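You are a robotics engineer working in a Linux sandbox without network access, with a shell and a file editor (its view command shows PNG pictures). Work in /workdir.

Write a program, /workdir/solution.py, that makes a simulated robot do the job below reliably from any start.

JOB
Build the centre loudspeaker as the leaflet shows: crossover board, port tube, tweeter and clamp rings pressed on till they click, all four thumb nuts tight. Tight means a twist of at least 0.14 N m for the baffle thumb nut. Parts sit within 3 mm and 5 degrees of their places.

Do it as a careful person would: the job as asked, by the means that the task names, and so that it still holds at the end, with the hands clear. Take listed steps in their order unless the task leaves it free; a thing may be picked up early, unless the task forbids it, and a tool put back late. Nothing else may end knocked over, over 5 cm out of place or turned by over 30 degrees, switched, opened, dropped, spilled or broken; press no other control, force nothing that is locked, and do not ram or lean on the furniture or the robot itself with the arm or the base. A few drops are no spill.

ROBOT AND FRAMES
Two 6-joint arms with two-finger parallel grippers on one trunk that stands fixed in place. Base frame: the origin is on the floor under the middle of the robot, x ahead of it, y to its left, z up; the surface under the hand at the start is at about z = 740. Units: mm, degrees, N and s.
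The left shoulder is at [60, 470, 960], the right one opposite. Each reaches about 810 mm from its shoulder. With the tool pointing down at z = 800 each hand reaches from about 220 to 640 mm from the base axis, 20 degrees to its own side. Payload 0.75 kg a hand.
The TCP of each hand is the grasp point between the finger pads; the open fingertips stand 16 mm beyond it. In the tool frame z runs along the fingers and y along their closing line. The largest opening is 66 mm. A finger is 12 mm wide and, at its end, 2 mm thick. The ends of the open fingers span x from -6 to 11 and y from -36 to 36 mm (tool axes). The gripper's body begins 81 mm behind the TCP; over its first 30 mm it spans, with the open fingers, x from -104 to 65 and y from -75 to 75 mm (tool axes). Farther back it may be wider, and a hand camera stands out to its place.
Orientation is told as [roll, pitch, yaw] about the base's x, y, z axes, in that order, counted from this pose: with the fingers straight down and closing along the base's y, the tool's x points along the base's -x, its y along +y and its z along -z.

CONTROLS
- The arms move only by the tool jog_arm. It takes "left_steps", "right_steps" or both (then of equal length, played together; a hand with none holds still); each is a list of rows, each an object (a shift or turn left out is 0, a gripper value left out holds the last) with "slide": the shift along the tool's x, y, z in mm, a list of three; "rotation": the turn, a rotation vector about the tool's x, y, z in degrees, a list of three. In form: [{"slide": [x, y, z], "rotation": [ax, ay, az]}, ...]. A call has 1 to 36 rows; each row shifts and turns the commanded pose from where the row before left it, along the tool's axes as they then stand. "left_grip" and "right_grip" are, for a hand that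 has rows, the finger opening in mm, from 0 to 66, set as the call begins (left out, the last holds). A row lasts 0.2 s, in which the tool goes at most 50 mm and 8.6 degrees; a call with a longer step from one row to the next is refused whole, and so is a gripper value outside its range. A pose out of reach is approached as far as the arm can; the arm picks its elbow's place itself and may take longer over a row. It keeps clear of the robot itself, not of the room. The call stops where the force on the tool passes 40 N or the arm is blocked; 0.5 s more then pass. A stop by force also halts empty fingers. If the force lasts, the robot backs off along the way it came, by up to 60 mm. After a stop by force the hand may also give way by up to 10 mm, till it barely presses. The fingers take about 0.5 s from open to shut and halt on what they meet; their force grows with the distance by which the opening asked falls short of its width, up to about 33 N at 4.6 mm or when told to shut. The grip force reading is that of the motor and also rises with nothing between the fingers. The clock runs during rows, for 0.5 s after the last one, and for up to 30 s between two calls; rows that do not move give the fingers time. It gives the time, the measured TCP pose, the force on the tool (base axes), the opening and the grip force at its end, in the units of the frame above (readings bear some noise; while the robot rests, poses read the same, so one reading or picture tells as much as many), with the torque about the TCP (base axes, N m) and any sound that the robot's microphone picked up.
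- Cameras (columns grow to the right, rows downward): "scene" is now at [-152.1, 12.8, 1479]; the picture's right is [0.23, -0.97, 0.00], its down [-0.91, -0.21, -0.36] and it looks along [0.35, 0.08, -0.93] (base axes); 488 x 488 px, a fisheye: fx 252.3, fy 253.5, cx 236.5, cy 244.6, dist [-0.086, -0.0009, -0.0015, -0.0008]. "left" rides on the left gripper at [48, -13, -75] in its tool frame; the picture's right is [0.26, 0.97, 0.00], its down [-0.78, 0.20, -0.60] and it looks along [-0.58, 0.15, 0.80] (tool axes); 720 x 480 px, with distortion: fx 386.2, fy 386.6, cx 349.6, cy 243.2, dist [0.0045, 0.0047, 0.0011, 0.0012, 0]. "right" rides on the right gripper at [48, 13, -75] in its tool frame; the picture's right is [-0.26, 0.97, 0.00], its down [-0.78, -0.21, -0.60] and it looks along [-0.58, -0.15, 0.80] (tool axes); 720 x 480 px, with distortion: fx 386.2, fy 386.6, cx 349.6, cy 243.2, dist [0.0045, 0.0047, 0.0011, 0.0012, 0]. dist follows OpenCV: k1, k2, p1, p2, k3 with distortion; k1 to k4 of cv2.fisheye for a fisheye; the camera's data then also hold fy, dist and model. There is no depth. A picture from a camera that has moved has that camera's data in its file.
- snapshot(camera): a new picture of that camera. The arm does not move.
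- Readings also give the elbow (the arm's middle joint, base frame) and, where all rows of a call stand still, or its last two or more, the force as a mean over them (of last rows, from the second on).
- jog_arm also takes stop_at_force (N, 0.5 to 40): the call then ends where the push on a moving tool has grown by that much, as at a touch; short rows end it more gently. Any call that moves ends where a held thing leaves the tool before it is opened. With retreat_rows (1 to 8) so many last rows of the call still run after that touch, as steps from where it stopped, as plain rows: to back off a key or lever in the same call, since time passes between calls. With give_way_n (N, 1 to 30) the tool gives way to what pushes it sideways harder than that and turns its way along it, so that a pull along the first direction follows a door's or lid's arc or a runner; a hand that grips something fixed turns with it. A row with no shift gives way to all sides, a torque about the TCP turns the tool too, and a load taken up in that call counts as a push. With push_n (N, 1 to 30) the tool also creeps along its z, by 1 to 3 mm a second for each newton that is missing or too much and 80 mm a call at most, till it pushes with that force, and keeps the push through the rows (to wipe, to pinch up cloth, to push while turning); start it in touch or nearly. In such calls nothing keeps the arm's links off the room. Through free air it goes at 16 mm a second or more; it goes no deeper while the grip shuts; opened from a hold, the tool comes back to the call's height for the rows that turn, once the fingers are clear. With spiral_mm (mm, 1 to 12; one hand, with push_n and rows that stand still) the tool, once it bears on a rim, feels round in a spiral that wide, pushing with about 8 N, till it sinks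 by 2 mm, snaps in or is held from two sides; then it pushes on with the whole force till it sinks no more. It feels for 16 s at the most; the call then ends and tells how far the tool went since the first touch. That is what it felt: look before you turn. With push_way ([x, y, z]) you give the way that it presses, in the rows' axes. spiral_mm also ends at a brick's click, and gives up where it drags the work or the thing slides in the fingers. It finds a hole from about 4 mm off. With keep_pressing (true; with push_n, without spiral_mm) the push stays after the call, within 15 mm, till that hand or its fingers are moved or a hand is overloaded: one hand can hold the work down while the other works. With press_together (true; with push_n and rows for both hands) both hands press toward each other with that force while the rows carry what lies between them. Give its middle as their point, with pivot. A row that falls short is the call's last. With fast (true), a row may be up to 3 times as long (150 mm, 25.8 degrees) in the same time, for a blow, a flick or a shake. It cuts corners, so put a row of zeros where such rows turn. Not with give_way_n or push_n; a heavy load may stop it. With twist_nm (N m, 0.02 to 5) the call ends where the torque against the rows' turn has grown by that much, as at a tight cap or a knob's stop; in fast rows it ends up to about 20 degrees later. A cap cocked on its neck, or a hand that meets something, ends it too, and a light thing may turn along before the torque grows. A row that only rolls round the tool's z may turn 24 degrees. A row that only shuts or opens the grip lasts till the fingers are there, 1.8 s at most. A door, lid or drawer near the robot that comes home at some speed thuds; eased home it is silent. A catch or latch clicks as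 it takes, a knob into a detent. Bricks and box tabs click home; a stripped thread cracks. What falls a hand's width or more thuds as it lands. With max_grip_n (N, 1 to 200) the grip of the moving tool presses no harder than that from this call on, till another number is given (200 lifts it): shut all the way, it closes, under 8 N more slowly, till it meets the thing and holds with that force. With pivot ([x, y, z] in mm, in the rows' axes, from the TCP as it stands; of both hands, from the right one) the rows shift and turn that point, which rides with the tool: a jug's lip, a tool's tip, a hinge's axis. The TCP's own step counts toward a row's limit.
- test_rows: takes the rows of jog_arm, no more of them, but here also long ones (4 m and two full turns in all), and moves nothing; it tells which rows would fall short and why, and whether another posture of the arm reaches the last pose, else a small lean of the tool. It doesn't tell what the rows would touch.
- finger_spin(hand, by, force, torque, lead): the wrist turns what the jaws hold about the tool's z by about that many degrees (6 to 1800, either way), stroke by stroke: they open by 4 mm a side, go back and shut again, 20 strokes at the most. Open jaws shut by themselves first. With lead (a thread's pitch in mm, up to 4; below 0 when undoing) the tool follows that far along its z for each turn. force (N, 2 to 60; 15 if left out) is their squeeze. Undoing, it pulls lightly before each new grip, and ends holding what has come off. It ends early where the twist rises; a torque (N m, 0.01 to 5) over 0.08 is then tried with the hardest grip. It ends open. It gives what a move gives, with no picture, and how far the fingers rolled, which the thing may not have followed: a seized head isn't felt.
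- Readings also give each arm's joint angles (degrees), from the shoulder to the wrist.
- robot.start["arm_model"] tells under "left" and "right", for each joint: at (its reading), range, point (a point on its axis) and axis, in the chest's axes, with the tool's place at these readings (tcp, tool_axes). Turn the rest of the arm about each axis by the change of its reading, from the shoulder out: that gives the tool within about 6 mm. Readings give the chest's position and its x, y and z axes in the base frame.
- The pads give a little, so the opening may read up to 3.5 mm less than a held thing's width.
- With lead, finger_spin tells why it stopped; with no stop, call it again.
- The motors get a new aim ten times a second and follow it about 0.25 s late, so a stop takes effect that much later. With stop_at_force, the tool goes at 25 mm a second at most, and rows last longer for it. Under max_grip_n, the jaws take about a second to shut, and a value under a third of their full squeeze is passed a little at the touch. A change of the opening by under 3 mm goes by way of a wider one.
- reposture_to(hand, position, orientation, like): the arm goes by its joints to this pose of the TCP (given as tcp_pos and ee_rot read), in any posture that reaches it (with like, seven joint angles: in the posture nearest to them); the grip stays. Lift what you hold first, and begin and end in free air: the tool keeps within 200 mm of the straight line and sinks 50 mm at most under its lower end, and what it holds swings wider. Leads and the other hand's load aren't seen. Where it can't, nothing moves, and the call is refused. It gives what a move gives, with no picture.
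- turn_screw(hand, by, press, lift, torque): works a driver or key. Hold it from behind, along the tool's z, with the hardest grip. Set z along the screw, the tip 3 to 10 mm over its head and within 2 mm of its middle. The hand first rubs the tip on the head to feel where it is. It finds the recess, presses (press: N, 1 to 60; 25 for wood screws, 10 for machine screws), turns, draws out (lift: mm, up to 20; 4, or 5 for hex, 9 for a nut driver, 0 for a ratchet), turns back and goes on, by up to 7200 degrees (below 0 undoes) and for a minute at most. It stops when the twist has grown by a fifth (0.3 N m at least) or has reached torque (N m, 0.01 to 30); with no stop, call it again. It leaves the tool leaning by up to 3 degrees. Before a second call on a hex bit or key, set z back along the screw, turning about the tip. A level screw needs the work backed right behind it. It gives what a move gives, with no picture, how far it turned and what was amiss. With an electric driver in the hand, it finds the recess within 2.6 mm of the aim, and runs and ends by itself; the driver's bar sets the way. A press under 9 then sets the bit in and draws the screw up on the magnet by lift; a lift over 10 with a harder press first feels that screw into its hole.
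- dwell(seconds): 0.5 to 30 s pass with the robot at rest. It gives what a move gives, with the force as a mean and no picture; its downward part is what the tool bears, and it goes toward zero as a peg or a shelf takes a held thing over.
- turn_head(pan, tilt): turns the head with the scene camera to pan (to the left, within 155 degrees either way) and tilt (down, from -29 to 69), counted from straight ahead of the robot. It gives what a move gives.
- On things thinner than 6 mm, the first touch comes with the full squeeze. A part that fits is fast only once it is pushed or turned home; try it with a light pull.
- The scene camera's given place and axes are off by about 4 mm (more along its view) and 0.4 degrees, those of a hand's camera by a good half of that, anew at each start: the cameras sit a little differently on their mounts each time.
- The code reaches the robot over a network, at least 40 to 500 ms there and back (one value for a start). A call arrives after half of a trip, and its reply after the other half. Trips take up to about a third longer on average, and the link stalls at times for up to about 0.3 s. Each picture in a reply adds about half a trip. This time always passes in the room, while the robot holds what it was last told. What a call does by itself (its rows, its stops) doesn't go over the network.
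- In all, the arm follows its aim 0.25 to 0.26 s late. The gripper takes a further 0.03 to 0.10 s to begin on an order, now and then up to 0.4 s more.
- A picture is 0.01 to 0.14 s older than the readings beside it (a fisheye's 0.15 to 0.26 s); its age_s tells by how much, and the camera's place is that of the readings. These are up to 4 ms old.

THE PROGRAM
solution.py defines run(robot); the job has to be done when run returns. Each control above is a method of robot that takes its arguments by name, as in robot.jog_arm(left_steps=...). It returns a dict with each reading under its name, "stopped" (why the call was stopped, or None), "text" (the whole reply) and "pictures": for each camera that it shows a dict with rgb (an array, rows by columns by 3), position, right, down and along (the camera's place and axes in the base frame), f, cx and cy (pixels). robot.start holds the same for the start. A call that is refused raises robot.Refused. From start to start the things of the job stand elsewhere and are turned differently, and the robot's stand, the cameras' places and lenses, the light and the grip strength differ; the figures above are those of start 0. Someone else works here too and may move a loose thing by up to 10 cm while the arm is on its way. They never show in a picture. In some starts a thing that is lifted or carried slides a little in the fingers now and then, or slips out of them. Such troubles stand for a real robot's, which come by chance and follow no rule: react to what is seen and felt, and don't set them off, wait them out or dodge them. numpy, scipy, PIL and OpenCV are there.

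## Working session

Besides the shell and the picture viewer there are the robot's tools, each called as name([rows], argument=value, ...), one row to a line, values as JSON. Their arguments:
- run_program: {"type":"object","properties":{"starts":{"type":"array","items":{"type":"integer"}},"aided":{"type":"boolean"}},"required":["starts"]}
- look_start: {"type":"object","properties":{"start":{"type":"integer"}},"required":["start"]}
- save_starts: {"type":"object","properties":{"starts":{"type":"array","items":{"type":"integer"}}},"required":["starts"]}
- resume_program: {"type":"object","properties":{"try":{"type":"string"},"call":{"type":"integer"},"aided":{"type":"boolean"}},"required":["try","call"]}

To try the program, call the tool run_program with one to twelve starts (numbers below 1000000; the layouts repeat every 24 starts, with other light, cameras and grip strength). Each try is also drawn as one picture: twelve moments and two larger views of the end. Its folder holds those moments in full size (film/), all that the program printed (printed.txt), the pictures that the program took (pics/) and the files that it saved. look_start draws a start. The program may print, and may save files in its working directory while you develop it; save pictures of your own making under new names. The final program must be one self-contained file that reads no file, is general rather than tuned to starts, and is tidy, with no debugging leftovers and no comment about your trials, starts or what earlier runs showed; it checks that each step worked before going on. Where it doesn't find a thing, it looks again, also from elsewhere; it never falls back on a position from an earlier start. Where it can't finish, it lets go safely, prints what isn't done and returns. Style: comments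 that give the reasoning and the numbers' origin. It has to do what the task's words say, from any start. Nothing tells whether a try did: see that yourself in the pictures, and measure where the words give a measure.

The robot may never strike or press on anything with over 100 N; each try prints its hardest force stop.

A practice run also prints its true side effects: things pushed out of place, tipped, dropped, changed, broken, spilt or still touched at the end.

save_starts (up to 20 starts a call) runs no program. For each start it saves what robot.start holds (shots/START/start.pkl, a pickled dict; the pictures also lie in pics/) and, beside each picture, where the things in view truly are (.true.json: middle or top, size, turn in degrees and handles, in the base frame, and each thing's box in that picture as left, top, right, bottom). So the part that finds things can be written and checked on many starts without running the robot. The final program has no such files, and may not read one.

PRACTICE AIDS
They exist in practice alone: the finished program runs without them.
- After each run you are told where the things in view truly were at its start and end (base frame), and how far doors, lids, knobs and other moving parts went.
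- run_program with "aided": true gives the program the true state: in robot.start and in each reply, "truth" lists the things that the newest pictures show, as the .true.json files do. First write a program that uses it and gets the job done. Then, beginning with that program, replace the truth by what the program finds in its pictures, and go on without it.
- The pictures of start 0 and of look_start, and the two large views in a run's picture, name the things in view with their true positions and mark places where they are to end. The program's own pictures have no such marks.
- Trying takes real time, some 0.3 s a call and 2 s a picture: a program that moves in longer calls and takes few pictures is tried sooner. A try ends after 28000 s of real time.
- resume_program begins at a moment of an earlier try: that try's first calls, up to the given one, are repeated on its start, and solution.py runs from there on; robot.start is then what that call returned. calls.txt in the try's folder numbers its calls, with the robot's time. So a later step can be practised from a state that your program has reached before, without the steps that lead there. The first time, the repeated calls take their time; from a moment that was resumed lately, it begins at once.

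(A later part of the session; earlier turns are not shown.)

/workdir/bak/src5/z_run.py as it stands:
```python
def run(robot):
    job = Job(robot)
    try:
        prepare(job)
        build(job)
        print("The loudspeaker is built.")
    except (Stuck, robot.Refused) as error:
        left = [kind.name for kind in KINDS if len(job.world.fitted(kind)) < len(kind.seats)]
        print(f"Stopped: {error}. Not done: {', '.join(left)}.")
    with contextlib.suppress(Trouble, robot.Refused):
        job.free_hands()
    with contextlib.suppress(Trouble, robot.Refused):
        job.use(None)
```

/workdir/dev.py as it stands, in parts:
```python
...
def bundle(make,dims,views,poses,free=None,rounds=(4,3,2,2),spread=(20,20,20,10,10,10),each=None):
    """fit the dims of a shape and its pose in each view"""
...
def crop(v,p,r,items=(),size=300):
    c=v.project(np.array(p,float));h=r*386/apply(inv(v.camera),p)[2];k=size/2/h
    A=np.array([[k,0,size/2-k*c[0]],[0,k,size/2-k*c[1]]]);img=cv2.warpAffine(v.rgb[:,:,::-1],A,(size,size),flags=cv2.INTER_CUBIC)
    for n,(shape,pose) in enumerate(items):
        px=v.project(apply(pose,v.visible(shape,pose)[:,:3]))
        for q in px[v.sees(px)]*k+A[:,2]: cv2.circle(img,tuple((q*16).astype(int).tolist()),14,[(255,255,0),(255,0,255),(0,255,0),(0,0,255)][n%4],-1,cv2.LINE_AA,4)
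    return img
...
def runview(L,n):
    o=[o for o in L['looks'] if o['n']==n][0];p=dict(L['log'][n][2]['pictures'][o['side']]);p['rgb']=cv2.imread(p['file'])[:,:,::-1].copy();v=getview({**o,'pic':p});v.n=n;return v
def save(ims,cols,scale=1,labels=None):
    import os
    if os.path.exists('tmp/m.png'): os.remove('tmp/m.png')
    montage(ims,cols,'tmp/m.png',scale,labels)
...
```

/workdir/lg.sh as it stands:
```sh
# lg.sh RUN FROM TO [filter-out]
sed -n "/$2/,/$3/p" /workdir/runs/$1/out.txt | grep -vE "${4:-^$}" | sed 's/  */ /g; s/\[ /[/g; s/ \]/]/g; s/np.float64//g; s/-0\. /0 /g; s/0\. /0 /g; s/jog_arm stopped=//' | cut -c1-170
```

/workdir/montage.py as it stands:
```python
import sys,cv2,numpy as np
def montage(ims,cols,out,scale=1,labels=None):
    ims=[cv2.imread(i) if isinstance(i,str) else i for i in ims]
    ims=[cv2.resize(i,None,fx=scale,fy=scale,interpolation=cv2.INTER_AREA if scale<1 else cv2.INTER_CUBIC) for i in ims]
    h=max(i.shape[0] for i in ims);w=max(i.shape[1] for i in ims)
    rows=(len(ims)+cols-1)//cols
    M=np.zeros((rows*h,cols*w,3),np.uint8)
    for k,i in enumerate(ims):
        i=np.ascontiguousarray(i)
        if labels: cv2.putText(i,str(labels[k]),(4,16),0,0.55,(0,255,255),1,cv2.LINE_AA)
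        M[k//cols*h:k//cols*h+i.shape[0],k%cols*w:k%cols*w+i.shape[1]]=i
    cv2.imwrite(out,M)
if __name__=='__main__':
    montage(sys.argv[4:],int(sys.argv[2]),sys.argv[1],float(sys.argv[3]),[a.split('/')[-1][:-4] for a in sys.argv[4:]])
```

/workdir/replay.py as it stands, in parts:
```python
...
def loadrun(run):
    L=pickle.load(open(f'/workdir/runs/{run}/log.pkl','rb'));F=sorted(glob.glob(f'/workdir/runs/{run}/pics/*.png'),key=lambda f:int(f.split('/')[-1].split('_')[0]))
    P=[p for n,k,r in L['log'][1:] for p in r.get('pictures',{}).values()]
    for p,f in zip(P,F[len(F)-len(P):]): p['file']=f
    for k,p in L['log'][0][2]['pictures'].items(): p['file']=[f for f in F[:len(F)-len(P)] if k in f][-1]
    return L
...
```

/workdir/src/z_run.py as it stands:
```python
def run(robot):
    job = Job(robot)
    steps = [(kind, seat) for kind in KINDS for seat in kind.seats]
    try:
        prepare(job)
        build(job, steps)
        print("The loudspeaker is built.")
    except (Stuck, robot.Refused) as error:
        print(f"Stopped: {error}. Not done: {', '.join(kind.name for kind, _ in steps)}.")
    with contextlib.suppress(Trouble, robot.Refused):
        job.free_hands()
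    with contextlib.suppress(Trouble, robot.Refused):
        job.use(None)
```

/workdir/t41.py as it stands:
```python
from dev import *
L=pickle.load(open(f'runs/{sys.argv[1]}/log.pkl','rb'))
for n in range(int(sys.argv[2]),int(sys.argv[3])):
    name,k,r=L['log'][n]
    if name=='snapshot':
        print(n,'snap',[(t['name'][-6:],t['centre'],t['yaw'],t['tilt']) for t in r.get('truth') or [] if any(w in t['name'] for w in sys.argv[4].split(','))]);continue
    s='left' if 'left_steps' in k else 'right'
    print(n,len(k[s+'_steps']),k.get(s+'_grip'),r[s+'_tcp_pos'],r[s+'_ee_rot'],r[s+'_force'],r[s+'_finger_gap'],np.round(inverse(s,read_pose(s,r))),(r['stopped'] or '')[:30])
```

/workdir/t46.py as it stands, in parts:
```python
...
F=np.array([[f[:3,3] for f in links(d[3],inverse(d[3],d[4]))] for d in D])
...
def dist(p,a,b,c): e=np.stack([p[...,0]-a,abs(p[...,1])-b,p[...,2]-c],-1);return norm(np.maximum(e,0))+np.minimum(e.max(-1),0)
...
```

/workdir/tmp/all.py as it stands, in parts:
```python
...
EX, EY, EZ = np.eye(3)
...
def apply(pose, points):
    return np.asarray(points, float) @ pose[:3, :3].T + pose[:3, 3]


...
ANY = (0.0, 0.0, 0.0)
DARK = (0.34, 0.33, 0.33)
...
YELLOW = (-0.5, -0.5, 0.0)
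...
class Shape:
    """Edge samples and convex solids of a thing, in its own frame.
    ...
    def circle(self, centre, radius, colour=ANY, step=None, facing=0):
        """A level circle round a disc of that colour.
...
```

```bash
cd /workdir; sed -i '/^r=de/,$d' t46.py; cat >> t46.py <<'E'
r=de(lambda v:np.log1p(np.exp(np.clip(model(v)*(2*Y-1)/3,-20,5))).sum(),[(0,260),(200,700),(700,1000),(0,150),(0,200),(0,200)],maxiter=50,popsize=8,seed=1);v=r.x;m=model(v);print(v,((m<0)!=Y).sum(),np.sort(m[Y==1])[-6:],np.sort(m[Y==0])[:6])
print([(x<0).sum() for x in (dist(W[:,hand],*v[:3]).min(1)-v[3],dist(ax,*v[:3]).min(1)-v[4],dist(fore,*v[:3]).min(1)-v[5])])
def model(v): return dist(W[:,::1],v[0],600,v[1]).min(1)-v[2]
r=de(lambda v:np.log1p(np.exp(np.clip(model(v)*(2*Y-1)/3,-20,5))).sum(),[(0,260),(700,1000),(0,150)],maxiter=30,popsize=8,seed=1);v=r.x;m=model(v);print(v,((m<0)!=Y).sum(),np.sort(m[Y==1])[-10:],np.sort(m[Y==0])[:6])
for i in np.argsort(-m*Y)[:6]: print(D[i][3],F[i,4].round(),F[i,6].round(),D[i][5],m[i].round(),G[dist(W[i],v[0],600,v[1]).argmin()])
E
OMP_NUM_THREADS=1 python3 t46.py; sh lg.sh 021_start20 "STEP crossover" "checkpoint board1" "cab |watch|press [48]|over" | tr '\n' '|' | cut -c1-2600
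```

```text
646 117
[160.85 454.08 816.67  13.7   75.57  81.11] 7 [-1.97 -1.76 -1.19  0.49  1.3   1.85] [-3.58 -1.51 -0.37 -0.22  0.15  1.08]
[np.int64(118), np.int64(36), np.int64(0)]
[160.68 816.63  13.88] 7 [-3.37 -3.33 -2.66 -1.99 -1.99 -1.9  -1.23  0.48  1.29  1.82] [-3.65 -1.53 -0.51 -0.24  0.08  1.07]
right [  78. -144. 1004.] [ 172. -225.  847.] 5.0 2.0 [11.54 41.55  0.97]
right [ 203. -232. 1006.] [ 209. -228.  806.] 4.0 1.0 [-12.88 -49.23 -16.54]
left [ 196.  -17. 1019.] [189. -11. 820.] 4.0 0.0 [ -6.59 -41.55   0.97]
right [ 302. -143. 1149.] [219. -87. 975.] 0 130.0 [-1.3 35.1 15.7]
right [ 250.  -25. 1046.] [212. -32. 850.] 0 27.0 [  8.9 -33.   15.7]
right [ 214. -237. 1145.] [ 245. -176.  957.] 0 129.0 [  8.9 -33.   15.7]
 hold 0.08 0.88 92 gap 26.2 [1.5 -0.1 0.1 0.1 -0.1 0.2] 279| hold 0.92 0.95 98 gap 26.2 [0.1 -0.1 -0.2 0.2 0.1 -0.] 282| hold 0.88 0.88 91 gap 26.2 284| lower -1.5 [-0.2 1.6 4.9 0.3 -0.1 0.1] [-6. 11. 10.] 289| hold 0.88 0.88 91 gap 26.2 292| lower -1.5 [0.7 1.5 4.5 0.3 -0.4 -0.2] [1. -1. 11.] 295| hold 0.89 0.89 92 gap 26.2 298| lower -1.5 [0.1 2. 4.5 0.2 -0.1 0.1] [-1. 4. 11.] 301| hold 0.94 0.94 97 gap 26.2 304| lower -1.5 [1.4 0.5 4.8 0.1 -0.4 -0.] [-3. 4. 8.] 309| hold 0.83 0.85 88 gap 26.2 [-0.1 0 0 0 -0.2 0.] 312| hold 0.91 0.91 94 gap 26.2 314| lower -1.5 [1.3 2. 4.8 0.5 -0.5 -0.2] [1. 1. 10.] 320| hold 0.64 0.89 93 gap 26.2 [-0.4 0 0.1 0.1 -0.8 -0.] 323| lower -1.5 [-0.5 4.1 5. 0.4 -0.3 -0.1] [-3. 10 9.] 326| hold 0.91 0.91 96 gap 26.2 329| lower -1.5 [0.1 2. 5.1 0.2 -0.1 -0.1] [-4. 8. 8.] 333| hold 0.93 0.93 98 gap 26.2 336| lower -1.5 [-1. 0.5 4.2 0 0.2 -0.] [-8. 16. 10.] 339| hold 0.83 0.95 99 gap 26.2 [0.1 -0.3 -0.4 0.2 -0.1 0.] 342| hold 0.82 0.82 85 gap 26.2 344| lower -1.5 [1.6 0.3 5.6 0.2 -0.4 -0.2] [-3. 4. 11.] 347| hold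 0.77 0.77 80 gap 26.2 350| lower -1.5 [1.5 3. 6.2 0.8 -0.6 -0.4] [-4. 12. 11.] 356| hold 0.65 0.91 94 gap 26.1 [-0.4 0.2 0.4 -0.1 -0.7 0.] 359| lower -1.5 [-0.1 5.1 5.8 0.6 -0.5 -0.3] [3. 2. 13.] 365| hold 0.96 0.96 99 gap 26.3 368| lower -1.5 [1.4 3. 7.6 0.3 -0.7 -0.1] [2. 6. 13.] 374| at 375| hold 1.00 1.00 103 gap 26.3 377| hold 0.70 0.84 97 gap 26.3 [-0.3 0.2 0.2 -0.1 0.2 -0.1] 394| hold 0.81 0.82 95 gap 26.3 [0 0 0 -0.1 -0.1 0.] 396| hold 0.78 0.78 90 gap 26.3 398| lower -1.5 [-0.4 -0.2 0 0 0 -0.] [-4. 9. 5.] 404| [405] None heard=snap| seen 0.81 139 [0 0.3 -0.4 0.2 -0.2 -0.1] 408| TRUE board [([30.0, 0.0, 25.0], [14.0, 36.0], 0, 0)]|== checkpoint board1 call 408 real 974|
```

```bash
cd /workdir; cat > pr.py <<'E'
import glob,sys,re
for f in sorted(glob.glob(f'runs/{sys.argv[1]}_*/out.txt')):
    t=open(f).read();print(f[14:-8],'carry',t.count('carry '),' '.join('%s%d'%(b.split('\n')[0].split()[-2][:3],b.count('  over ')) for b in t.split('STEP ')[1:]))
E
python3 pr.py 021; sh lg.sh 021_start2 "STEP tweeter" "at 929" "cab |watch" | cut -c1-110;  sh lg.sh 021_start4 "STEP woofer" "at 988" "cab |watch" | cut -c1-110
```

```text
1 carry 11 boa5 bra2 pad1 pad1 baf1 nut1 nut2 nut1 nut0
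13 carry 14 boa1 bra1 pad1 pad1 baf1 nut1 nut1 nut2 nut0
2 carry 6 boa1 bra11 pad1 pad1 baf2 nut4 nut1 nut2 nut1 twe1 tub1 woo37
20 carry 2 boa13 bra1 pad1 pad1 baf1 nut0
4 carry 6 boa1 bra1 pad1 pad1 baf1 nut1 nut6 nut1 nut3 twe1 tub1 woo12
8 carry 8 boa1 bra2 pad1 pad1 baf1 nut4 nut3 nut0
STEP tweeter 815
 pick tweeter right lean 0 gap 60.6 miss [-0.9 0.2 -0.4] 824
 hold 0.42 0.91 113 gap 38.2 [0.4 0 -1.3 -0.2 0.7 0.] 827
 hold 0.91 0.89 110 gap 38.2 [-0.2 0 0.2 0 0 0.] 829
 hold 0.90 0.90 112 gap 38.2 831
 over 3 [-0.4 -0.5 15.8 -0.2 -0.1 0.]
 lower 4.5 [-0.2 0 4.6 -0.2 -0.1 0.] [-3. -4. 4.] 835
 seen 1.00 118 [0 0.6 -0.4 0.1 0 0.] 839
 [844] None heard=snap
 seen 1.00 116 [0.2 0.5 -0.9 0.1 0 0.] 847
 TRUE tweeter [([14.6, 0.3, 81.0], [68.0, 93.0], 0, -33)]
== checkpoint tweeter1 call 847 real 1490
STEP port tube 847
carry port tube [311. -192. 767.] 0 -> [510 157. 740.] 0 847
 pick port tube left lean 44 gap 56.0 miss [0.7 -0.6 1.7] 857
 hold 0.53 0.67 78 gap 31.7 [-0.4 -0.2 -0.5 0.3 -0.2 -0.4] 860
 hold 0.67 0.67 78 gap 31.7 862
 pick port tube left lean 0 gap 56.0 miss [0 -0.2 1.] 876
 hold 0.27 0.81 81 gap 31.9 [0.2 -0.3 0.3 0.4 -0.7 0.] 879
 hold 0.62 0.69 69 gap 31.9 [-0.2 -0.2 0.1 0.2 -0.2 0.] 881
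 hold 0.60 0.76 78 gap 31.9 [1.9 -0.4 -0.5 0.4 1.9 0.] 883
 over 3 [0 -0.1 46.8 -0.2 -0.1 -0.1]
 lower 39.0 [-0.6 -0.7 39.3 -0.2 0 -0.] [2. -2. 6.] 887
 lower 26.5 [-0.5 -0.2 26.9 -0.3 0.1 0.] [2. 0 6.] 888
 lower 14.0 [-0.4 -0.2 14.1 -0.3 0.1 0.2] [1. 0 4.] 889
 lower 5.5 [-0.5 -0.1 6. -0.3 0.1 0.2] [1. 0 8.] 890
 seen 1.00 95 [0.3 -0.2 1.7 0.1 0.2 0.] 894
 [899] None heard=snap
 seen 1.00 74 [0 -0.2 1.4 0.1 0 0.] 902
 TRUE tube [([-103.5, 0.8, 66.0], [39.0, 93.0], 0, -101)]
== checkpoint tube1 call 902 real 1566
STEP woofer 902
 pick woofer right lean 30 gap 66.0 miss [0.3 0.5 1.1] 912
 hold 0.07 1.00 127 gap 52.3 [1.5 -0.2 0.7 0.1 0.2 0.1] 915
 hold 0.77 0.77 98 gap 52.3 [0.1 0 0 0 0.2 0.] 918
 hold 0.66 0.66 84 gap 52.3 920
 over 4 [0.1 -0.5 38.7 0.1 -0.3 -0.]
 lower 27.0 [-0.1 0.4 25.7 0 -0.2 0.2] [0 1. 3.] 923
 lower 12.0 [0.2 0.3 10.4 -0.1 -0.2 0.1] [1. 2. 3.] 924
 lower 3.5 [-0.8 0.4 4.4 0 0.1 0.] [-1. -3. 6.] 925
 seen 0.00 0 [-0.2 -4.2 -10 -4.1 -4.1 0.] 929
Trying again: the woofer is not to be seen in its place.
 at 929
STEP woofer 925
carry woofer [633. 62. 761.] 0 -> [520 170 740.] 0 925
 pick woofer left lean 38 gap 66.0 miss [0.1 0.4 1.1] 934
 hold 0.69 0.99 127 gap 52.9 [-0.1 0.1 -0.6 0 -0.1 -0.1] 937
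 hold 0.95 0.95 121 gap 52.9 939
 pick woofer left lean 0 gap 66.0 miss [0.8 -0.4 0.2] 953
 [955] stopped in row 6 (left hand): the held thing left the tool; the commanded pose is now the measured one 
Trying again: the woofer slipped out of the fingers.
 at 955
 pick woofer left lean 0 gap 66.0 miss [0.1 0.8 0.2] 972
 hold 0.29 0.99 132 gap 52.8 [-0.5 0.2 -0.2 -0.1 -0.1 0.] 975
 hold 0.93 0.93 124 gap 52.8 [0.2 0 -0.1 0 0.2 -0.] 977
 hold 0.88 0.88 118 gap 52.8 979
 over 4 [0.3 0.1 38.7 0.1 0 -0.1]
 lower 27.0 [-0.1 -0.2 27.1 -0.2 0.1 -0.1] [3. -3. 4.] 982
 lower 12.0 [-0.6 -0.8 11.7 -0.3 0.2 0.] [2. -1. 4.] 983
 lower 3.5 [0.6 0.1 3.9 -0.2 0.1 -0.1] [4. -3. 8.] 984
 seen 0.00 0 [4.8 1.6 -10.4 -3.8 -7.7 -0.] 988
Trying again: the woofer is not to be seen in its place.
 at 988
```

```bash
cd /workdir; python3 show.py 021_start2 3 0.6 929 894 920;python3 t41.py 021_start2 925 930 woofer | sed 's/, / /g' | cut -c1-170; sh lg.sh 021_start2 "STEP window" "checkpoint" "cab |watch|over" | tr '\n' '|' | cut -c1-2400
```

```text
3
925 4 None [371.5 70.6 839.9] [0.2 30.3 -104.9] [-1.4 -2.8 5.9] 52.2 [ 57.  44.  69.  14.  38. 153.] 
926 1 63.0 [371.8 70.9 840.0] [0.2 30.4 -104.9] [4.4 6.1 1.2] 63.2 [ 57.  44.  69.  14.  38. 153.] 
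927 8 None [368.3 51.3 883.2] [0.6 31.3 -104.7] [7.6 13.9 -3.9] 63.2 [ 56.  37.  75.  15.  39. 152.] 
928 1 66.0 [368.2 50.0 882.4] [0.8 31.0 -104.5] [8.6 11.6 -4.2] 65.9 [ 56.  37.  75.  14.  39. 152.] 
929 snap [('woofer' [373.0 80.0 811.0] -95.0 0) ('woofer' [682.0 -237.0 761.0] 177.0 0)]
STEP window brace 213| pick window brace left lean 0 gap 30 miss [1.3 -0.3 2.] 222| hold 0.51 0.79 59 gap 6.9 [3.7 -1.6 -1.2 1.1 1.5 -0.3] 225| hold 0.55 0.74 53 gap 6.9 [-0.3 0.9 -0.1 -0.8 -1.8 0.4] 227| hold 0.79 0.79 57 gap 6.9 229| lower 58.0 [0.3 -0.2 61.6 0 0 0.] [-1. -1. 10.] 233| hold 0.81 0.81 58 gap 6.9 236| lower 58.0 [0.6 -0.1 61.8 -0.1 -0.1 -0.] [0 -2. 10.] 241| hold 0.79 0.79 57 gap 6.9 244| lower 58.0 [0.8 1. 63.2 0.2 -0.1 0.3] [0 -1. 9.] 249| hold 0.79 0.79 57 gap 6.9 252| lower 58.0 [1.1 1.2 63.5 0.4 -0.3 -0.] [0 -2. 11.] 257| hold 0.79 0.83 58 gap 6.9 [-0.8 -0.2 -0.1 0.2 -1.1 -0.1] 260| hold 0.87 0.87 61 gap 6.9 262| lower 58.0 [0.8 0 62.4 0.1 -0.1 0.2] [1. -2. 10.] 265| hold 0.87 0.87 61 gap 6.9 268| lower 58.0 [1. 0.2 61.5 -0.1 0 -0.] [1. -2. 9.] 272| hold 0.86 0.86 60 gap 6.9 275| lower 58.0 [0.7 -0.2 62.3 -0.1 -0.1 -0.] [-2. 2. 8.] 278| hold 0.84 0.84 59 gap 6.9 281| lower 58.0 [0.7 0.5 64.7 0.1 -0.2 -0.] [0 -2. 11.] 287| hold 0.81 0.83 57 gap 6.9 [-0.3 0 0.1 0 -0.3 0.] 290| hold 0.83 0.83 57 gap 6.9 292| lower 58.0 [1.8 -1.2 61.8 0.1 -0.2 -0.2] [0 -2. 10.] 296| hold 0.81 0.81 56 gap 6.9 299| lower 58.0 [1.7 -0.3 61.3 0.1 -0.3 0.] [0 -1. 9.] 303| lower 41.0 [3.6 4.5 56.6 1.3 -0.9 0.1] [4. -5. 22.] 304| hold 0.38 0.75 54 gap 6.7 [1.5 0.2 0.4 0 2.9 0.1] 307| lower 58.0 [1.7 1.7 59.9 0.3 -0.2 0.] [2. -2. 6.] 310| lower 41.0 [1. 1.2 41.5 0.1 -0.2 -0.1] [3. -2. 4.] 311| lower 24.0 [0.7 1.2 24.9 0.2 -0.3 0.] [3. -3. 5.] 312| lower 7.0 [0.4 1.2 8.1 0.3 -0.2 0.1] [3. -3.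 4.] 313| lower -1.5 [0.6 1.1 -0.7 0.1 -0.2 0.3] [1. -1. 7.] 314| seen 0.79 111 [-0.7 0.5 -1.3 -0.1 0.2 0.2] 318| TRUE brace [([-75.6, 0.5, 41.0], [9.0, 73.0], 0, -180)]|== checkpoint brace1 call 318 real 578|
```

View /workdir/tmp/m.png

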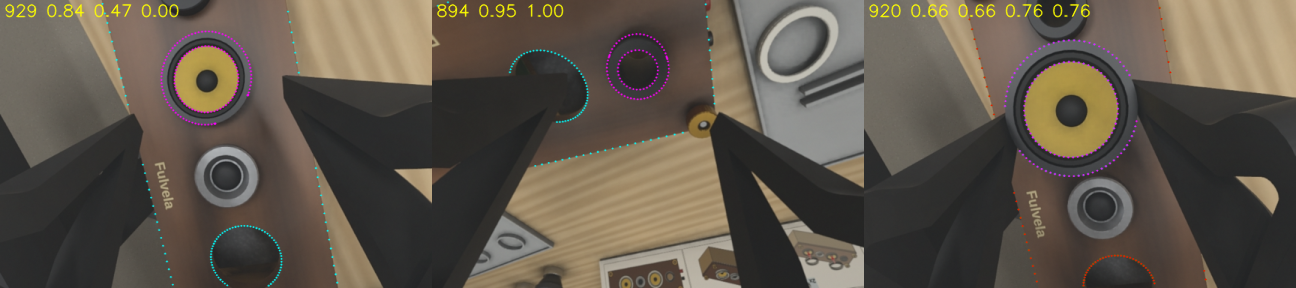

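```bash
cd /workdir; cat > t47.py <<'E'
from dev import *
import re
V=[];P=[]
for run in ('021_start2','021_start4','021_start13','021_start8'):
    L=loadrun(run);t=open(f'runs/{run}/out.txt').read()
    for a,b in re.findall(r'watch .* (\d+)\n  watch .* (\d+)\n  pick woofer',t)[:4]:
        for n in (int(a),int(b)):
            V.append(runview(L,n));P.append([f for f in L['fits'] if f[0]==n][-1][4])
def make(r1,z1,r2,z2):
    s=Shape(2.0)
    for z,r,c,k in ((42,27,ANY,80),(39.7,19.5,YELLOW,60),(z1,r1,DARK,70),(z2,r2,np.negative(YELLOW),24)): s.circle((0,0,z),r,c,2*np.pi*r/(k+.5),facing=int(r==27))
    return s
print(len(V));d,P=bundle(make,dict(r1=23.3,z1=42,r2=6.5,z2=38),V,P,spread=(2,2,.3,.1,.1,.01))
save([crop(v,apply(p,EZ*40),34,[(make(**d),p)],230) for v,p in list(zip(V,P))[::4]],6)
E
OMP_NUM_THREADS=1 python3 t47.py
```

```text
20
r1=23.44(0.01) z1=42.14(0.04) r2=6.91(0.02) z2=34.74(0.07) median px 0.08
```

View /workdir/tmp/m.png

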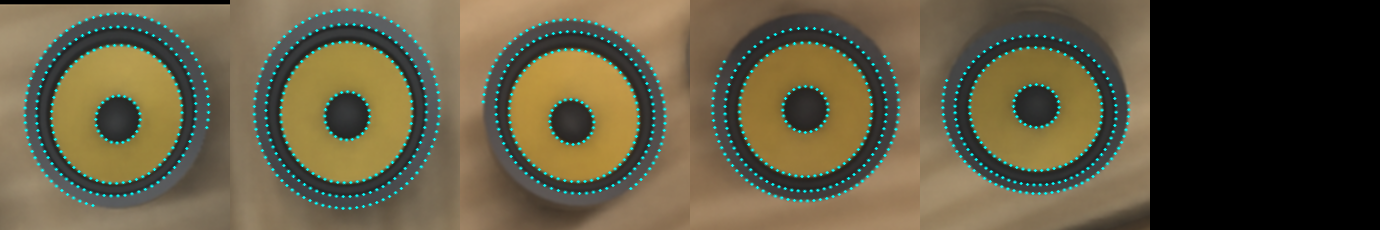

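```bash
cd /workdir; ls; wc src/*; cat ed.py; cat build.py; cat expF.py; nproc; free -g
```

```text
bak
base0.py
build.py
dev.py
e1.py
e2.py
e3.py
ed.py
exp1.py
exp2.py
exp3.py
exp4.py
exp5.py
exp6.py
exp7.py
exp8.py
exp9.py
expF.py
harness.py
kinsim.py
last.sh
lg.sh
montage.py
pics
pr.py
replay.py
runs
shots
show.py
showlog.py
solution.py
src
start0
sum.sh
t1.py
t10.py
t11.py
t12.py
t13.py
t14.py
t15.py
t16.py
t16b.py
t17.py
t18.py
t19.py
t2.py
t20.py
t21.py
t22.py
t23.py
t23b.py
t24.py
t25.py
t26.py
t27.py
t28.py
t29.py
t3.py
t30.py
t31.py
t32.py
t33.py
t34.py
t35.py
t36.py
t37.py
t38.py
t39.py
t4.py
t40.py
t41.py
t42.py
t43.py
t44.py
t45.py
t46.py
t47.py
t5.py
t6.py
t7.py
t8.py
t9.py
tmp
   143    441   3645 src/a_geometry.py
   164    903   7533 src/b_shapes.py
    74    337   2825 src/c_kinematics.py
   302   1797  15101 src/d_view.py
    63    449   3261 src/e_gripper.py
   232   1377  10269 src/f_parts.py
    86    465   4138 src/g_calibration.py
   253   1322  11296 src/h_world.py
   310   1694  14110 src/i_arm.py
    81    538   3805 src/j_grasps.py
   275   1430  14300 src/k_bench.py
   274   1539  13802 src/l_handling.py
   207   1178  10736 src/m_cabinet.py
   323   1850  15540 src/n_job.py
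    37    127   1364 src/o_steps.py
    13     49    494 src/z_run.py
  2837  15496 132219 total
def sub(f,a,b):
    import glob
    f=glob.glob('/workdir/src/'+f+'_*.py')[0] if len(f)==1 else f
    s=open(f).read();assert s.count(a)==1,(f,s.count(a),a);open(f,'w').write(s.replace(a,b))
def cut(f,a,z,b):
    """replace from a up to (not including) z; z None: to the end"""
    import glob
    f=glob.glob('/workdir/src/'+f+'_*.py')[0] if len(f)==1 else f
    s=open(f).read();assert s.count(a)==1,(f,s.count(a),a);i=s.index(a);j=len(s) if z is None else s.index(z,i+1);open(f,'w').write(s[:i]+b+s[j:])
"""build.py EXP [RUN CHECKPOINT] -> solution.py ; build.py final"""
import glob,sys,pickle,base64,zlib
src=''.join(open(f).read() for f in sorted(glob.glob('/workdir/src/[a-y]_*.py')))
if sys.argv[1]=='final': src=''.join(l for l in (src+open('/workdir/src/z_run.py').read()).splitlines(True) if '#DBG' not in l)
else:
    state=''
    if len(sys.argv)>2:
        L=pickle.load(open(f'/workdir/runs/{sys.argv[2]}/log.pkl','rb'));off=int(open(f'/workdir/runs/{sys.argv[2]}/calls.txt').readlines()[-1].split()[0])-len(L['log'])+1
        c=[c for c in L['check'] if sys.argv[3] in (c[0],str(c[1]))][0]
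        state=base64.b64encode(zlib.compress(c[2])).decode();print('call',c[1]+off)
    src+=open('/workdir/harness.py').read()+open(sys.argv[1]).read()+'\nSTATE=%r\n'%state
compile(src,'solution.py','exec');open('/workdir/solution.py','w').write(src)
def body(robot):
    job=restore()
    if not job: job=Job(robot);prepare(job)
    elif not job.world.fitted() and job.strain(place_of(job.cabinet.pose)[None])[0]>20: persist(job,job.draw_near)
    build(job,[(k,s) for k in KINDS for s in k.seats][len(job.world.fitted()):]);print('DONE');job.use(None)
2
               total        used        free      shared  buff/cache   available
Mem:               3           0           3           0           0           3
Swap:              0           0           0
```

```bash
cd /workdir; cat src/n_job.py
```

```text
# ----------------------------------------------------------------------------
# Fitting the parts.
# ----------------------------------------------------------------------------

# Where to try for a hole, in turn. The parts have about 1 mm of play.
PROBES = [(0, 0, 0)] * 2 + around(1.2, 0, 90) + around(2.2, 0)
THREAD = 6.0  # how far above its seat a nut meets the thread, whose pitch is 1 mm


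def drop(kind):
    """How far a part goes into the baffle by itself, the fingertips staying over it."""
    tips = kind.seats[0][2, 3] + kind.grip[2]
    return FRONT + 3 - tips if kind in (TWEETER, TUBE, WOOFER) else 0.0


class Fitting(Workplace):
    def leaves(self, part, seat):
        """The grasps that can bring a part to a seat."""
        # The fingers thicken upward, so next to a wall a pad must go in aslant.
        # Its low edge then comes down 3.5 mm short of the rib on that side.
        slants = (10, -10, 13, -13, 16, -16, 19, -19) if part.kind is PAD else (0,)
        spared = drop(part.kind)
        for slant in slants:
            pose = self.cabinet.pose @ seat @ motion(
                np.r_[-2 * np.sign(slant), 0, abs(slant) / 3 + spared, 0, slant, 0], 3.3 * EZ)
            found = grasps(self.arms, part, pose, ROOM_TO_LEAVE, LEANS[:7])
            if found:
                break
        return {key: grasp._replace(tool=shift(z=-spared) @ grasp.tool)
                for key, grasp in found.items()}

    def choose(self, kind, seat):
        """A part for a seat, and the grasps to take it and to leave it there.

        Parts that no one hand can both take and leave are first moved.
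        """
        for _ in range(8):
            parts = self.world.loose(kind)
            if not parts:
                self.find_parts()
                parts = self.world.loose(kind)
            if not parts:
                raise Stuck(f"a {kind.name} is nowhere to be seen")
            parts = [part for part in parts if self.cabinet.outside(part.middle) < 0] or parts
            leaves = self.leaves(parts[0], seat)
            if not leaves:
                raise Stuck(f"no hand reaches the place of the {kind.name}")

            def pair(part, pose):
                return best_pair(grasps(self.arms, part, pose, ROOM_TO_TAKE, LEANS[:7]), leaves)

            def within_reach(part, pose):
                return grasps({leave.arm for leave in leaves.values()}, part, pose, ROOM_TO_TAKE)

            pairs = [(part, pair(part, part.pose)) for part in parts if part.upright]
            pairs = [(part, *both) for part, both in pairs if both]
            if pairs:
                return min(pairs, key=lambda found: found[1].cost + found[2].cost)
            wish = near(min(leaves.values(), key=lambda grasp: grasp.cost).arm.side)
            parts.sort(key=lambda part: tilt_of(part.pose) + wish(part.middle[None])[0])
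            remedies = (lambda part: self.move_aside(part, wish, functools.partial(pair, part)),
                        lambda part: not within_reach(part, part.pose) and self.move_aside(
                            part, wish, functools.partial(within_reach, part)),
                        self.unblock, lambda part: self.move_aside(part, wish), self.rake)
            if not any(remedy(part) for remedy in remedies for part in parts):
                break
        raise Stuck(f"no hand gets the {kind.name} to its place")

    def over(self, arm, seat, height=0.0):
        """The tool's pose that holds its load at a height over a seat."""
        return shift(z=height) @ self.cabinet.pose @ seat @ inv(arm.hold)

    def offset(self, arm, seat):
        """The step from a seat to the load, in the cabinet's axes."""
        return difference(inv(self.cabinet.pose) @ arm.pose() @ arm.hold, seat)

    def stage(self, arm, seat):
        """Bring the load over the cabinet, and measure how it is held."""
        part = arm.load
        height = max(part.kind.entry + 22, STUD_TOP + 15 - seat[2, 3])
        # A little toward the camera, the dark hole is not behind the part's end.
        arm.travel(arm.raised(self.over(arm, seat, height) @ shift(15 * (part.kind is TUBE)), 0))
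        self.find_cabinet(self.check_hold(arm, fresh=True))
        tool = self.over(arm, seat, 7)
        if (not arm.reaches(tool, REACH + 10)
                or self.world.clearance(arm.points(tool, arm.gap), (part,)) < -2):
            raise Trouble(f"the {part.name} has turned too far in the fingers")

    def line_up(self, arm, seat):
        """Bring the load to just over the rim of its seat, looking at both."""
        entry = arm.load.kind.entry
        arm.glide(self.over(arm, seat, entry + 9), 5)
        self.find_cabinet(self.check_hold(arm))
        for height in (6, 4, 3, 2.5, 2.5):
            arm.glide(self.over(arm, seat, entry + height))
            if height < 5 and norm(self.offset(arm, seat)[:2]) < 0.7:
                break
        print('  over', height, self.offset(arm, seat).round(1))  #DBG

    def lower(self, arm, seat, height):
        """Let the load down toward a height over its seat; how much higher it stays."""
        arm.glide(self.over(arm, seat, height), 3, push=0, rest=1)
        print('  lower', round(height, 1), self.offset(arm, seat).round(1), arm.force.round(), N())  #DBG
        return self.offset(arm, seat)[2] - height

    def descend(self, arm, seat):
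        """Let the load down through the rim; False if it catches on the way."""
        kind = arm.load.kind
        rest = THREAD - 0.5 if kind is NUT else drop(kind)
        heights = span(kind.entry - 7, rest + 7, 18) if kind.entry > rest + 14 else ()
        if any(self.lower(arm, seat, height) > 3.5 for height in heights):
            return False
        if self.lower(arm, seat, rest - 1.5) > 4.5:
            return False
        return kind is not PAD or self.toe_in(arm, seat)

    def toe_in(self, arm, seat):
        """Slide a slanting pad's low edge up to its rib; False if it stays short."""
        way = np.sign(seat[0, 2])
        # The soft arm must aim well beyond the rib to beat the floor's friction.
        for beyond in (6, 11, 16):
            self.lower(arm, shift(way * beyond) @ seat, 0)
            if way * self.offset(arm, seat)[0] > 2:
                arm.ease()
                print('  toe', self.offset(arm, seat).round(1))  #DBG
                return True
        return False

    def press(self, arm, most):
        """Press straight down, ever harder, until it has clicked."""
        if not arm.clicked:
            for force in span(4, most, 4):
                reply = arm.follow([arm.joints], push=force, rest=2)
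                print('  press', force, apply(inv(self.cabinet.pose) @ arm.pose(), TIP).round(1), arm.force.round(), arm.gap)  #DBG
                if arm.clicked or reply["stopped"]:
                    break
            arm.follow([arm.joints], push=0)
        return arm.clicked

    def press_home(self, arm, part):
        """Press on the top of a part that lies in its seat until it clicks."""
        top = apply(part.pose, (*part.kind.grip[:2], part.kind.top))
        for turn in (0, 25, -50):
            tool = rz(turn * np.sign(arm.roll_left(-1) - arm.roll_left())) @ arm.pose()
            lowest = min(BLADE[:2, 0], key=lambda corner: tool[2, :3] @ corner)
            touch = TIP + (lowest - TIP) * min((180 - tilt_of(tool)) / 10, 1)
            tool = shift(*top - apply(tool, touch)) @ tool
            arm.glide(shift(z=20) @ tool, grip=2 * part.kind.crown - 2)
            arm.creep(tool, (9, 5, 3))
            arm.glide(shift(z=-3) @ tool, 2, push=0, rest=1)
            self.press(arm, 18)
            arm.glide(arm.backed(arm.pose(), 35), 6)
            if arm.clicked:
                return
        raise Trouble(f"the {part.name} does not click")

    def inspect(self, arm, part, seat, proud=0.0):
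        """See that a part that was let go lies in its seat, or up to proud above."""
        kind = part.kind
        arm.grip(OPEN)
        view = arm.look()
        part.seat, part.pose = seat, self.cabinet.pose @ seat
        self.find_cabinet(view)
        part.seat = None
        for scale in (1, 3):
            fit = view.locate(kind.shape, part.pose,
                              scale * np.array(leeway(kind, seat, 1.0, 1.5, 1.0)),
                              self.world.cover(part, *self.world.things * (kind is BAFFLE)))
            if fit.good(0.6, 15):
                break
        miss = difference(inv(self.cabinet.pose) @ fit.pose, seat)
        print('  seen %.2f' % fit.share, fit.count, miss.round(1), N())  #DBG
        if not fit.good(0.35, 12):
            raise Lost(part, "is not to be seen in its place")
        # The task allows 3 mm and 5 degrees, and a seat leaves less play than
        # that. So a part that has missed it shows by lying high or aslant.
        if miss[2] > 2.2 + proud or norm(miss[3:]) > 3.5 + 2 * proud or norm(miss[:2]) > 5:
            part.pose = fit.pose
            raise Trouble(f"the {part.name} did not go all the way in")

    def insert(self, kind, seat):
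        """Take a part of a kind and put it into a seat; returns the part."""
        part, take, leave = self.choose(kind, seat)
        arm = self.use(take.arm)
        aim = inv(self.cabinet.pose) @ leave.tool @ inv(take.tool) @ part.pose
        if kind is BAFFLE:
            # Once it is in the hand, it hides the cabinet from that hand.
            arm.travel(arm.raised(leave.tool, 60), grip=OPEN)
            self.find_cabinet(arm.look())
        self.pick(part, take)
        arm.clicked = False
        for n, aside in enumerate(PROBES):
            if n % 4 == 0:
                self.stage(arm, aim)
            self.line_up(arm, shift(*aside) @ aim)
            if self.descend(arm, shift(*aside) @ aim):
                break
            arm.glide(shift(z=kind.entry + 4 - self.offset(arm, aim)[2]) @ arm.pose(), 4)
        else:
            raise Trouble(f"the {kind.name} does not go in")
        self.let_go(arm, leave.gap, max(45, STUD_TOP + 5 - seat[2, 3] - kind.grip[2]))
        seat = seat @ rz(heading(aim[:, 1]) - 90)
        if kind.crown and not arm.clicked:
            self.inspect(arm, part, shift(z=0.7) @ seat, proud=3)
            self.press_home(arm, part)
        if kind is NUT:
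            seat = shift(z=THREAD) @ seat
        self.inspect(arm, part, seat)
        part.seat = seat
        return part


# ----------------------------------------------------------------------------
# Running the nuts down and tightening them.
# ----------------------------------------------------------------------------

# The 0.14 N m asked for, 0.05 of the wrist's friction and 0.04 of noise.
TIGHT = 0.23
ROUND_NUT = NUT.width + 12  # an opening with which the fingers turn clear of a nut


def slack(nut):
    """How far a nut on its stud still is from the baffle."""
    return max(nut.seat[2, 3] - FRONT, 0.0)


class Job(Fitting):
    def at_nut(self, arm, nut, height, along=0.0):
        """The upright tool, rolled as it is, its tips at a height over the baffle.

        The nut is on the wrist's axis, or that far along the pads from it.
        """
        return (flat_pose(*apply(self.cabinet.pose, (*nut.seat[:2, 3], FRONT + height)),
                          heading((arm.pose() @ DOWN)[:, 0]))
                @ DOWN @ shift(-along, 0, -TIP[2]))

    def find_nut(self, arm, nut):
        """See how high a nut is on its stud, and correct the cabinet's place by it."""
        view = arm.look()
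        aside = 0.3 if self.find_cabinet(view) else 1.5
        for scale in (1, 3):
            fit = view.locate(NUT.shape, nut.pose,
                              leeway(NUT, nut.pose, scale * aside, scale / 2))
            miss = difference(fit.pose, nut.pose)
            print('  nut %.2f' % fit.share, fit.count, round(slack(nut), 1), miss[:3].round(1), N())  #DBG
            if fit.good(0.55, 15):
                nut.seat = shift(z=miss[2]) @ nut.seat
                self.move_cabinet(shift(*miss[:2]) @ self.cabinet.pose)
                return True
        return False

    def roll_back(self, arm, nut, angle):
        """Open the fingers round a nut and turn them back for a new stroke."""
        # The hand sinks a little as it rolls; its tips must not sweep the baffle.
        if arm.miss(self.at_nut(arm, nut, 4.5))[2] > 0:
            arm.grip(ROUND_NUT)
            arm.glide(self.at_nut(arm, nut, 9))
        arm.roll(-angle, 23, ROUND_NUT)
        if not self.find_nut(arm, nut):
            raise Trouble("the thumb nut is not between the fingers")

    def spin(self, arm, nut):
        """Give a nut nearly a full turn; True if the fingers felt it stop."""
        self.roll_back(arm, nut, arm.roll_left(-1))
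        tool = self.at_nut(arm, nut, 6 + 0.7 * slack(nut))
        for _ in range(3):
            arm.glide(tool)
            if norm(arm.miss(tool)[:2]) < 0.7 and abs(arm.miss(tool)[2]) < 2:
                break
        nut.seat = shift(z=-min(arm.roll_left() / 360, slack(nut))) @ nut.seat
        self.move_cabinet(self.cabinet.pose)
        # A squeeze of about 4 N turns a free nut, and lets it sink in the fingers.
        return bool(arm.roll(arm.roll_left(), 15, NUT.width - 1.7, twist_nm=0.07)["stopped"])

    def tighten(self, arm, nut):
        """Twist a nut with the full grip; False if it still turns freely."""
        self.roll_back(arm, nut, max(220 - arm.roll_left(), 0))
        # Squeezed hard at the pads' edge, on the wrist's axis, it would pop out.
        arm.creep(self.at_nut(arm, nut, 3, TIP[0] - 0.8), (1.5, 0.5, 0))
        arm.grip(0)
        start, twists = arm.pose(), []
        for angle in range(7, 150, 7):
            if arm.gap < NUT.width - 3:
                break
            arm.glide(start @ motion(np.r_[0, 0, 0, EZ * angle], TIP - 0.8 * EX), 25,
                      touching=True)
            twists.append(arm.twist)
            # The twist comes and goes as the pads ride over the knurl.
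            if sum(np.array(twists) > TIGHT) == 2 or (angle > 40 and max(twists) < 0.13):
                break
        print('  twists', np.round(twists, 2), arm.gap, N())  #DBG
        arm.grip(ROUND_NUT)
        return sum(np.array(twists) > TIGHT) == 2

    def screw_down(self, nut):
        """Run a nut down its stud and make it tight."""
        place = apply(nut.pose, EZ * 36)
        arm = self.use(self.arms[distances(place).argmin()])
        arm.travel(flat_pose(*place, heading(place - shoulder(arm.side)))
                   @ DOWN @ shift(z=-TIP[2]), grip=OPEN)
        if not self.find_nut(arm, nut):
            raise Lost(nut, "is not on its stud")
        arm.glide(self.at_nut(arm, nut, 24))
        for stroke in range(16):
            # Seven strokes use up the thread, whatever the pictures say.
            stopped = self.spin(arm, nut)
            if (slack(nut) < (2 if stopped else 0.3) or stroke >= 7) and self.tighten(arm, nut):
                arm.glide(arm.backed(arm.pose(), 40), 6)
                arm.grip(OPEN)
                if self.find_nut(arm, nut) and slack(nut) < 2:
                    return
                break
        raise Trouble("a thumb nut does not get tight")

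    def fit(self, kind, seat):
        """Carry out one step of the leaflet, or go on with it."""
        begun = [part for part in self.world.fitted(kind)
                 if norm((part.seat - seat)[:2, 3]) < 1]
        part = begun[0] if begun else self.insert(kind, seat)
        if kind is NUT:
            self.screw_down(part)
```

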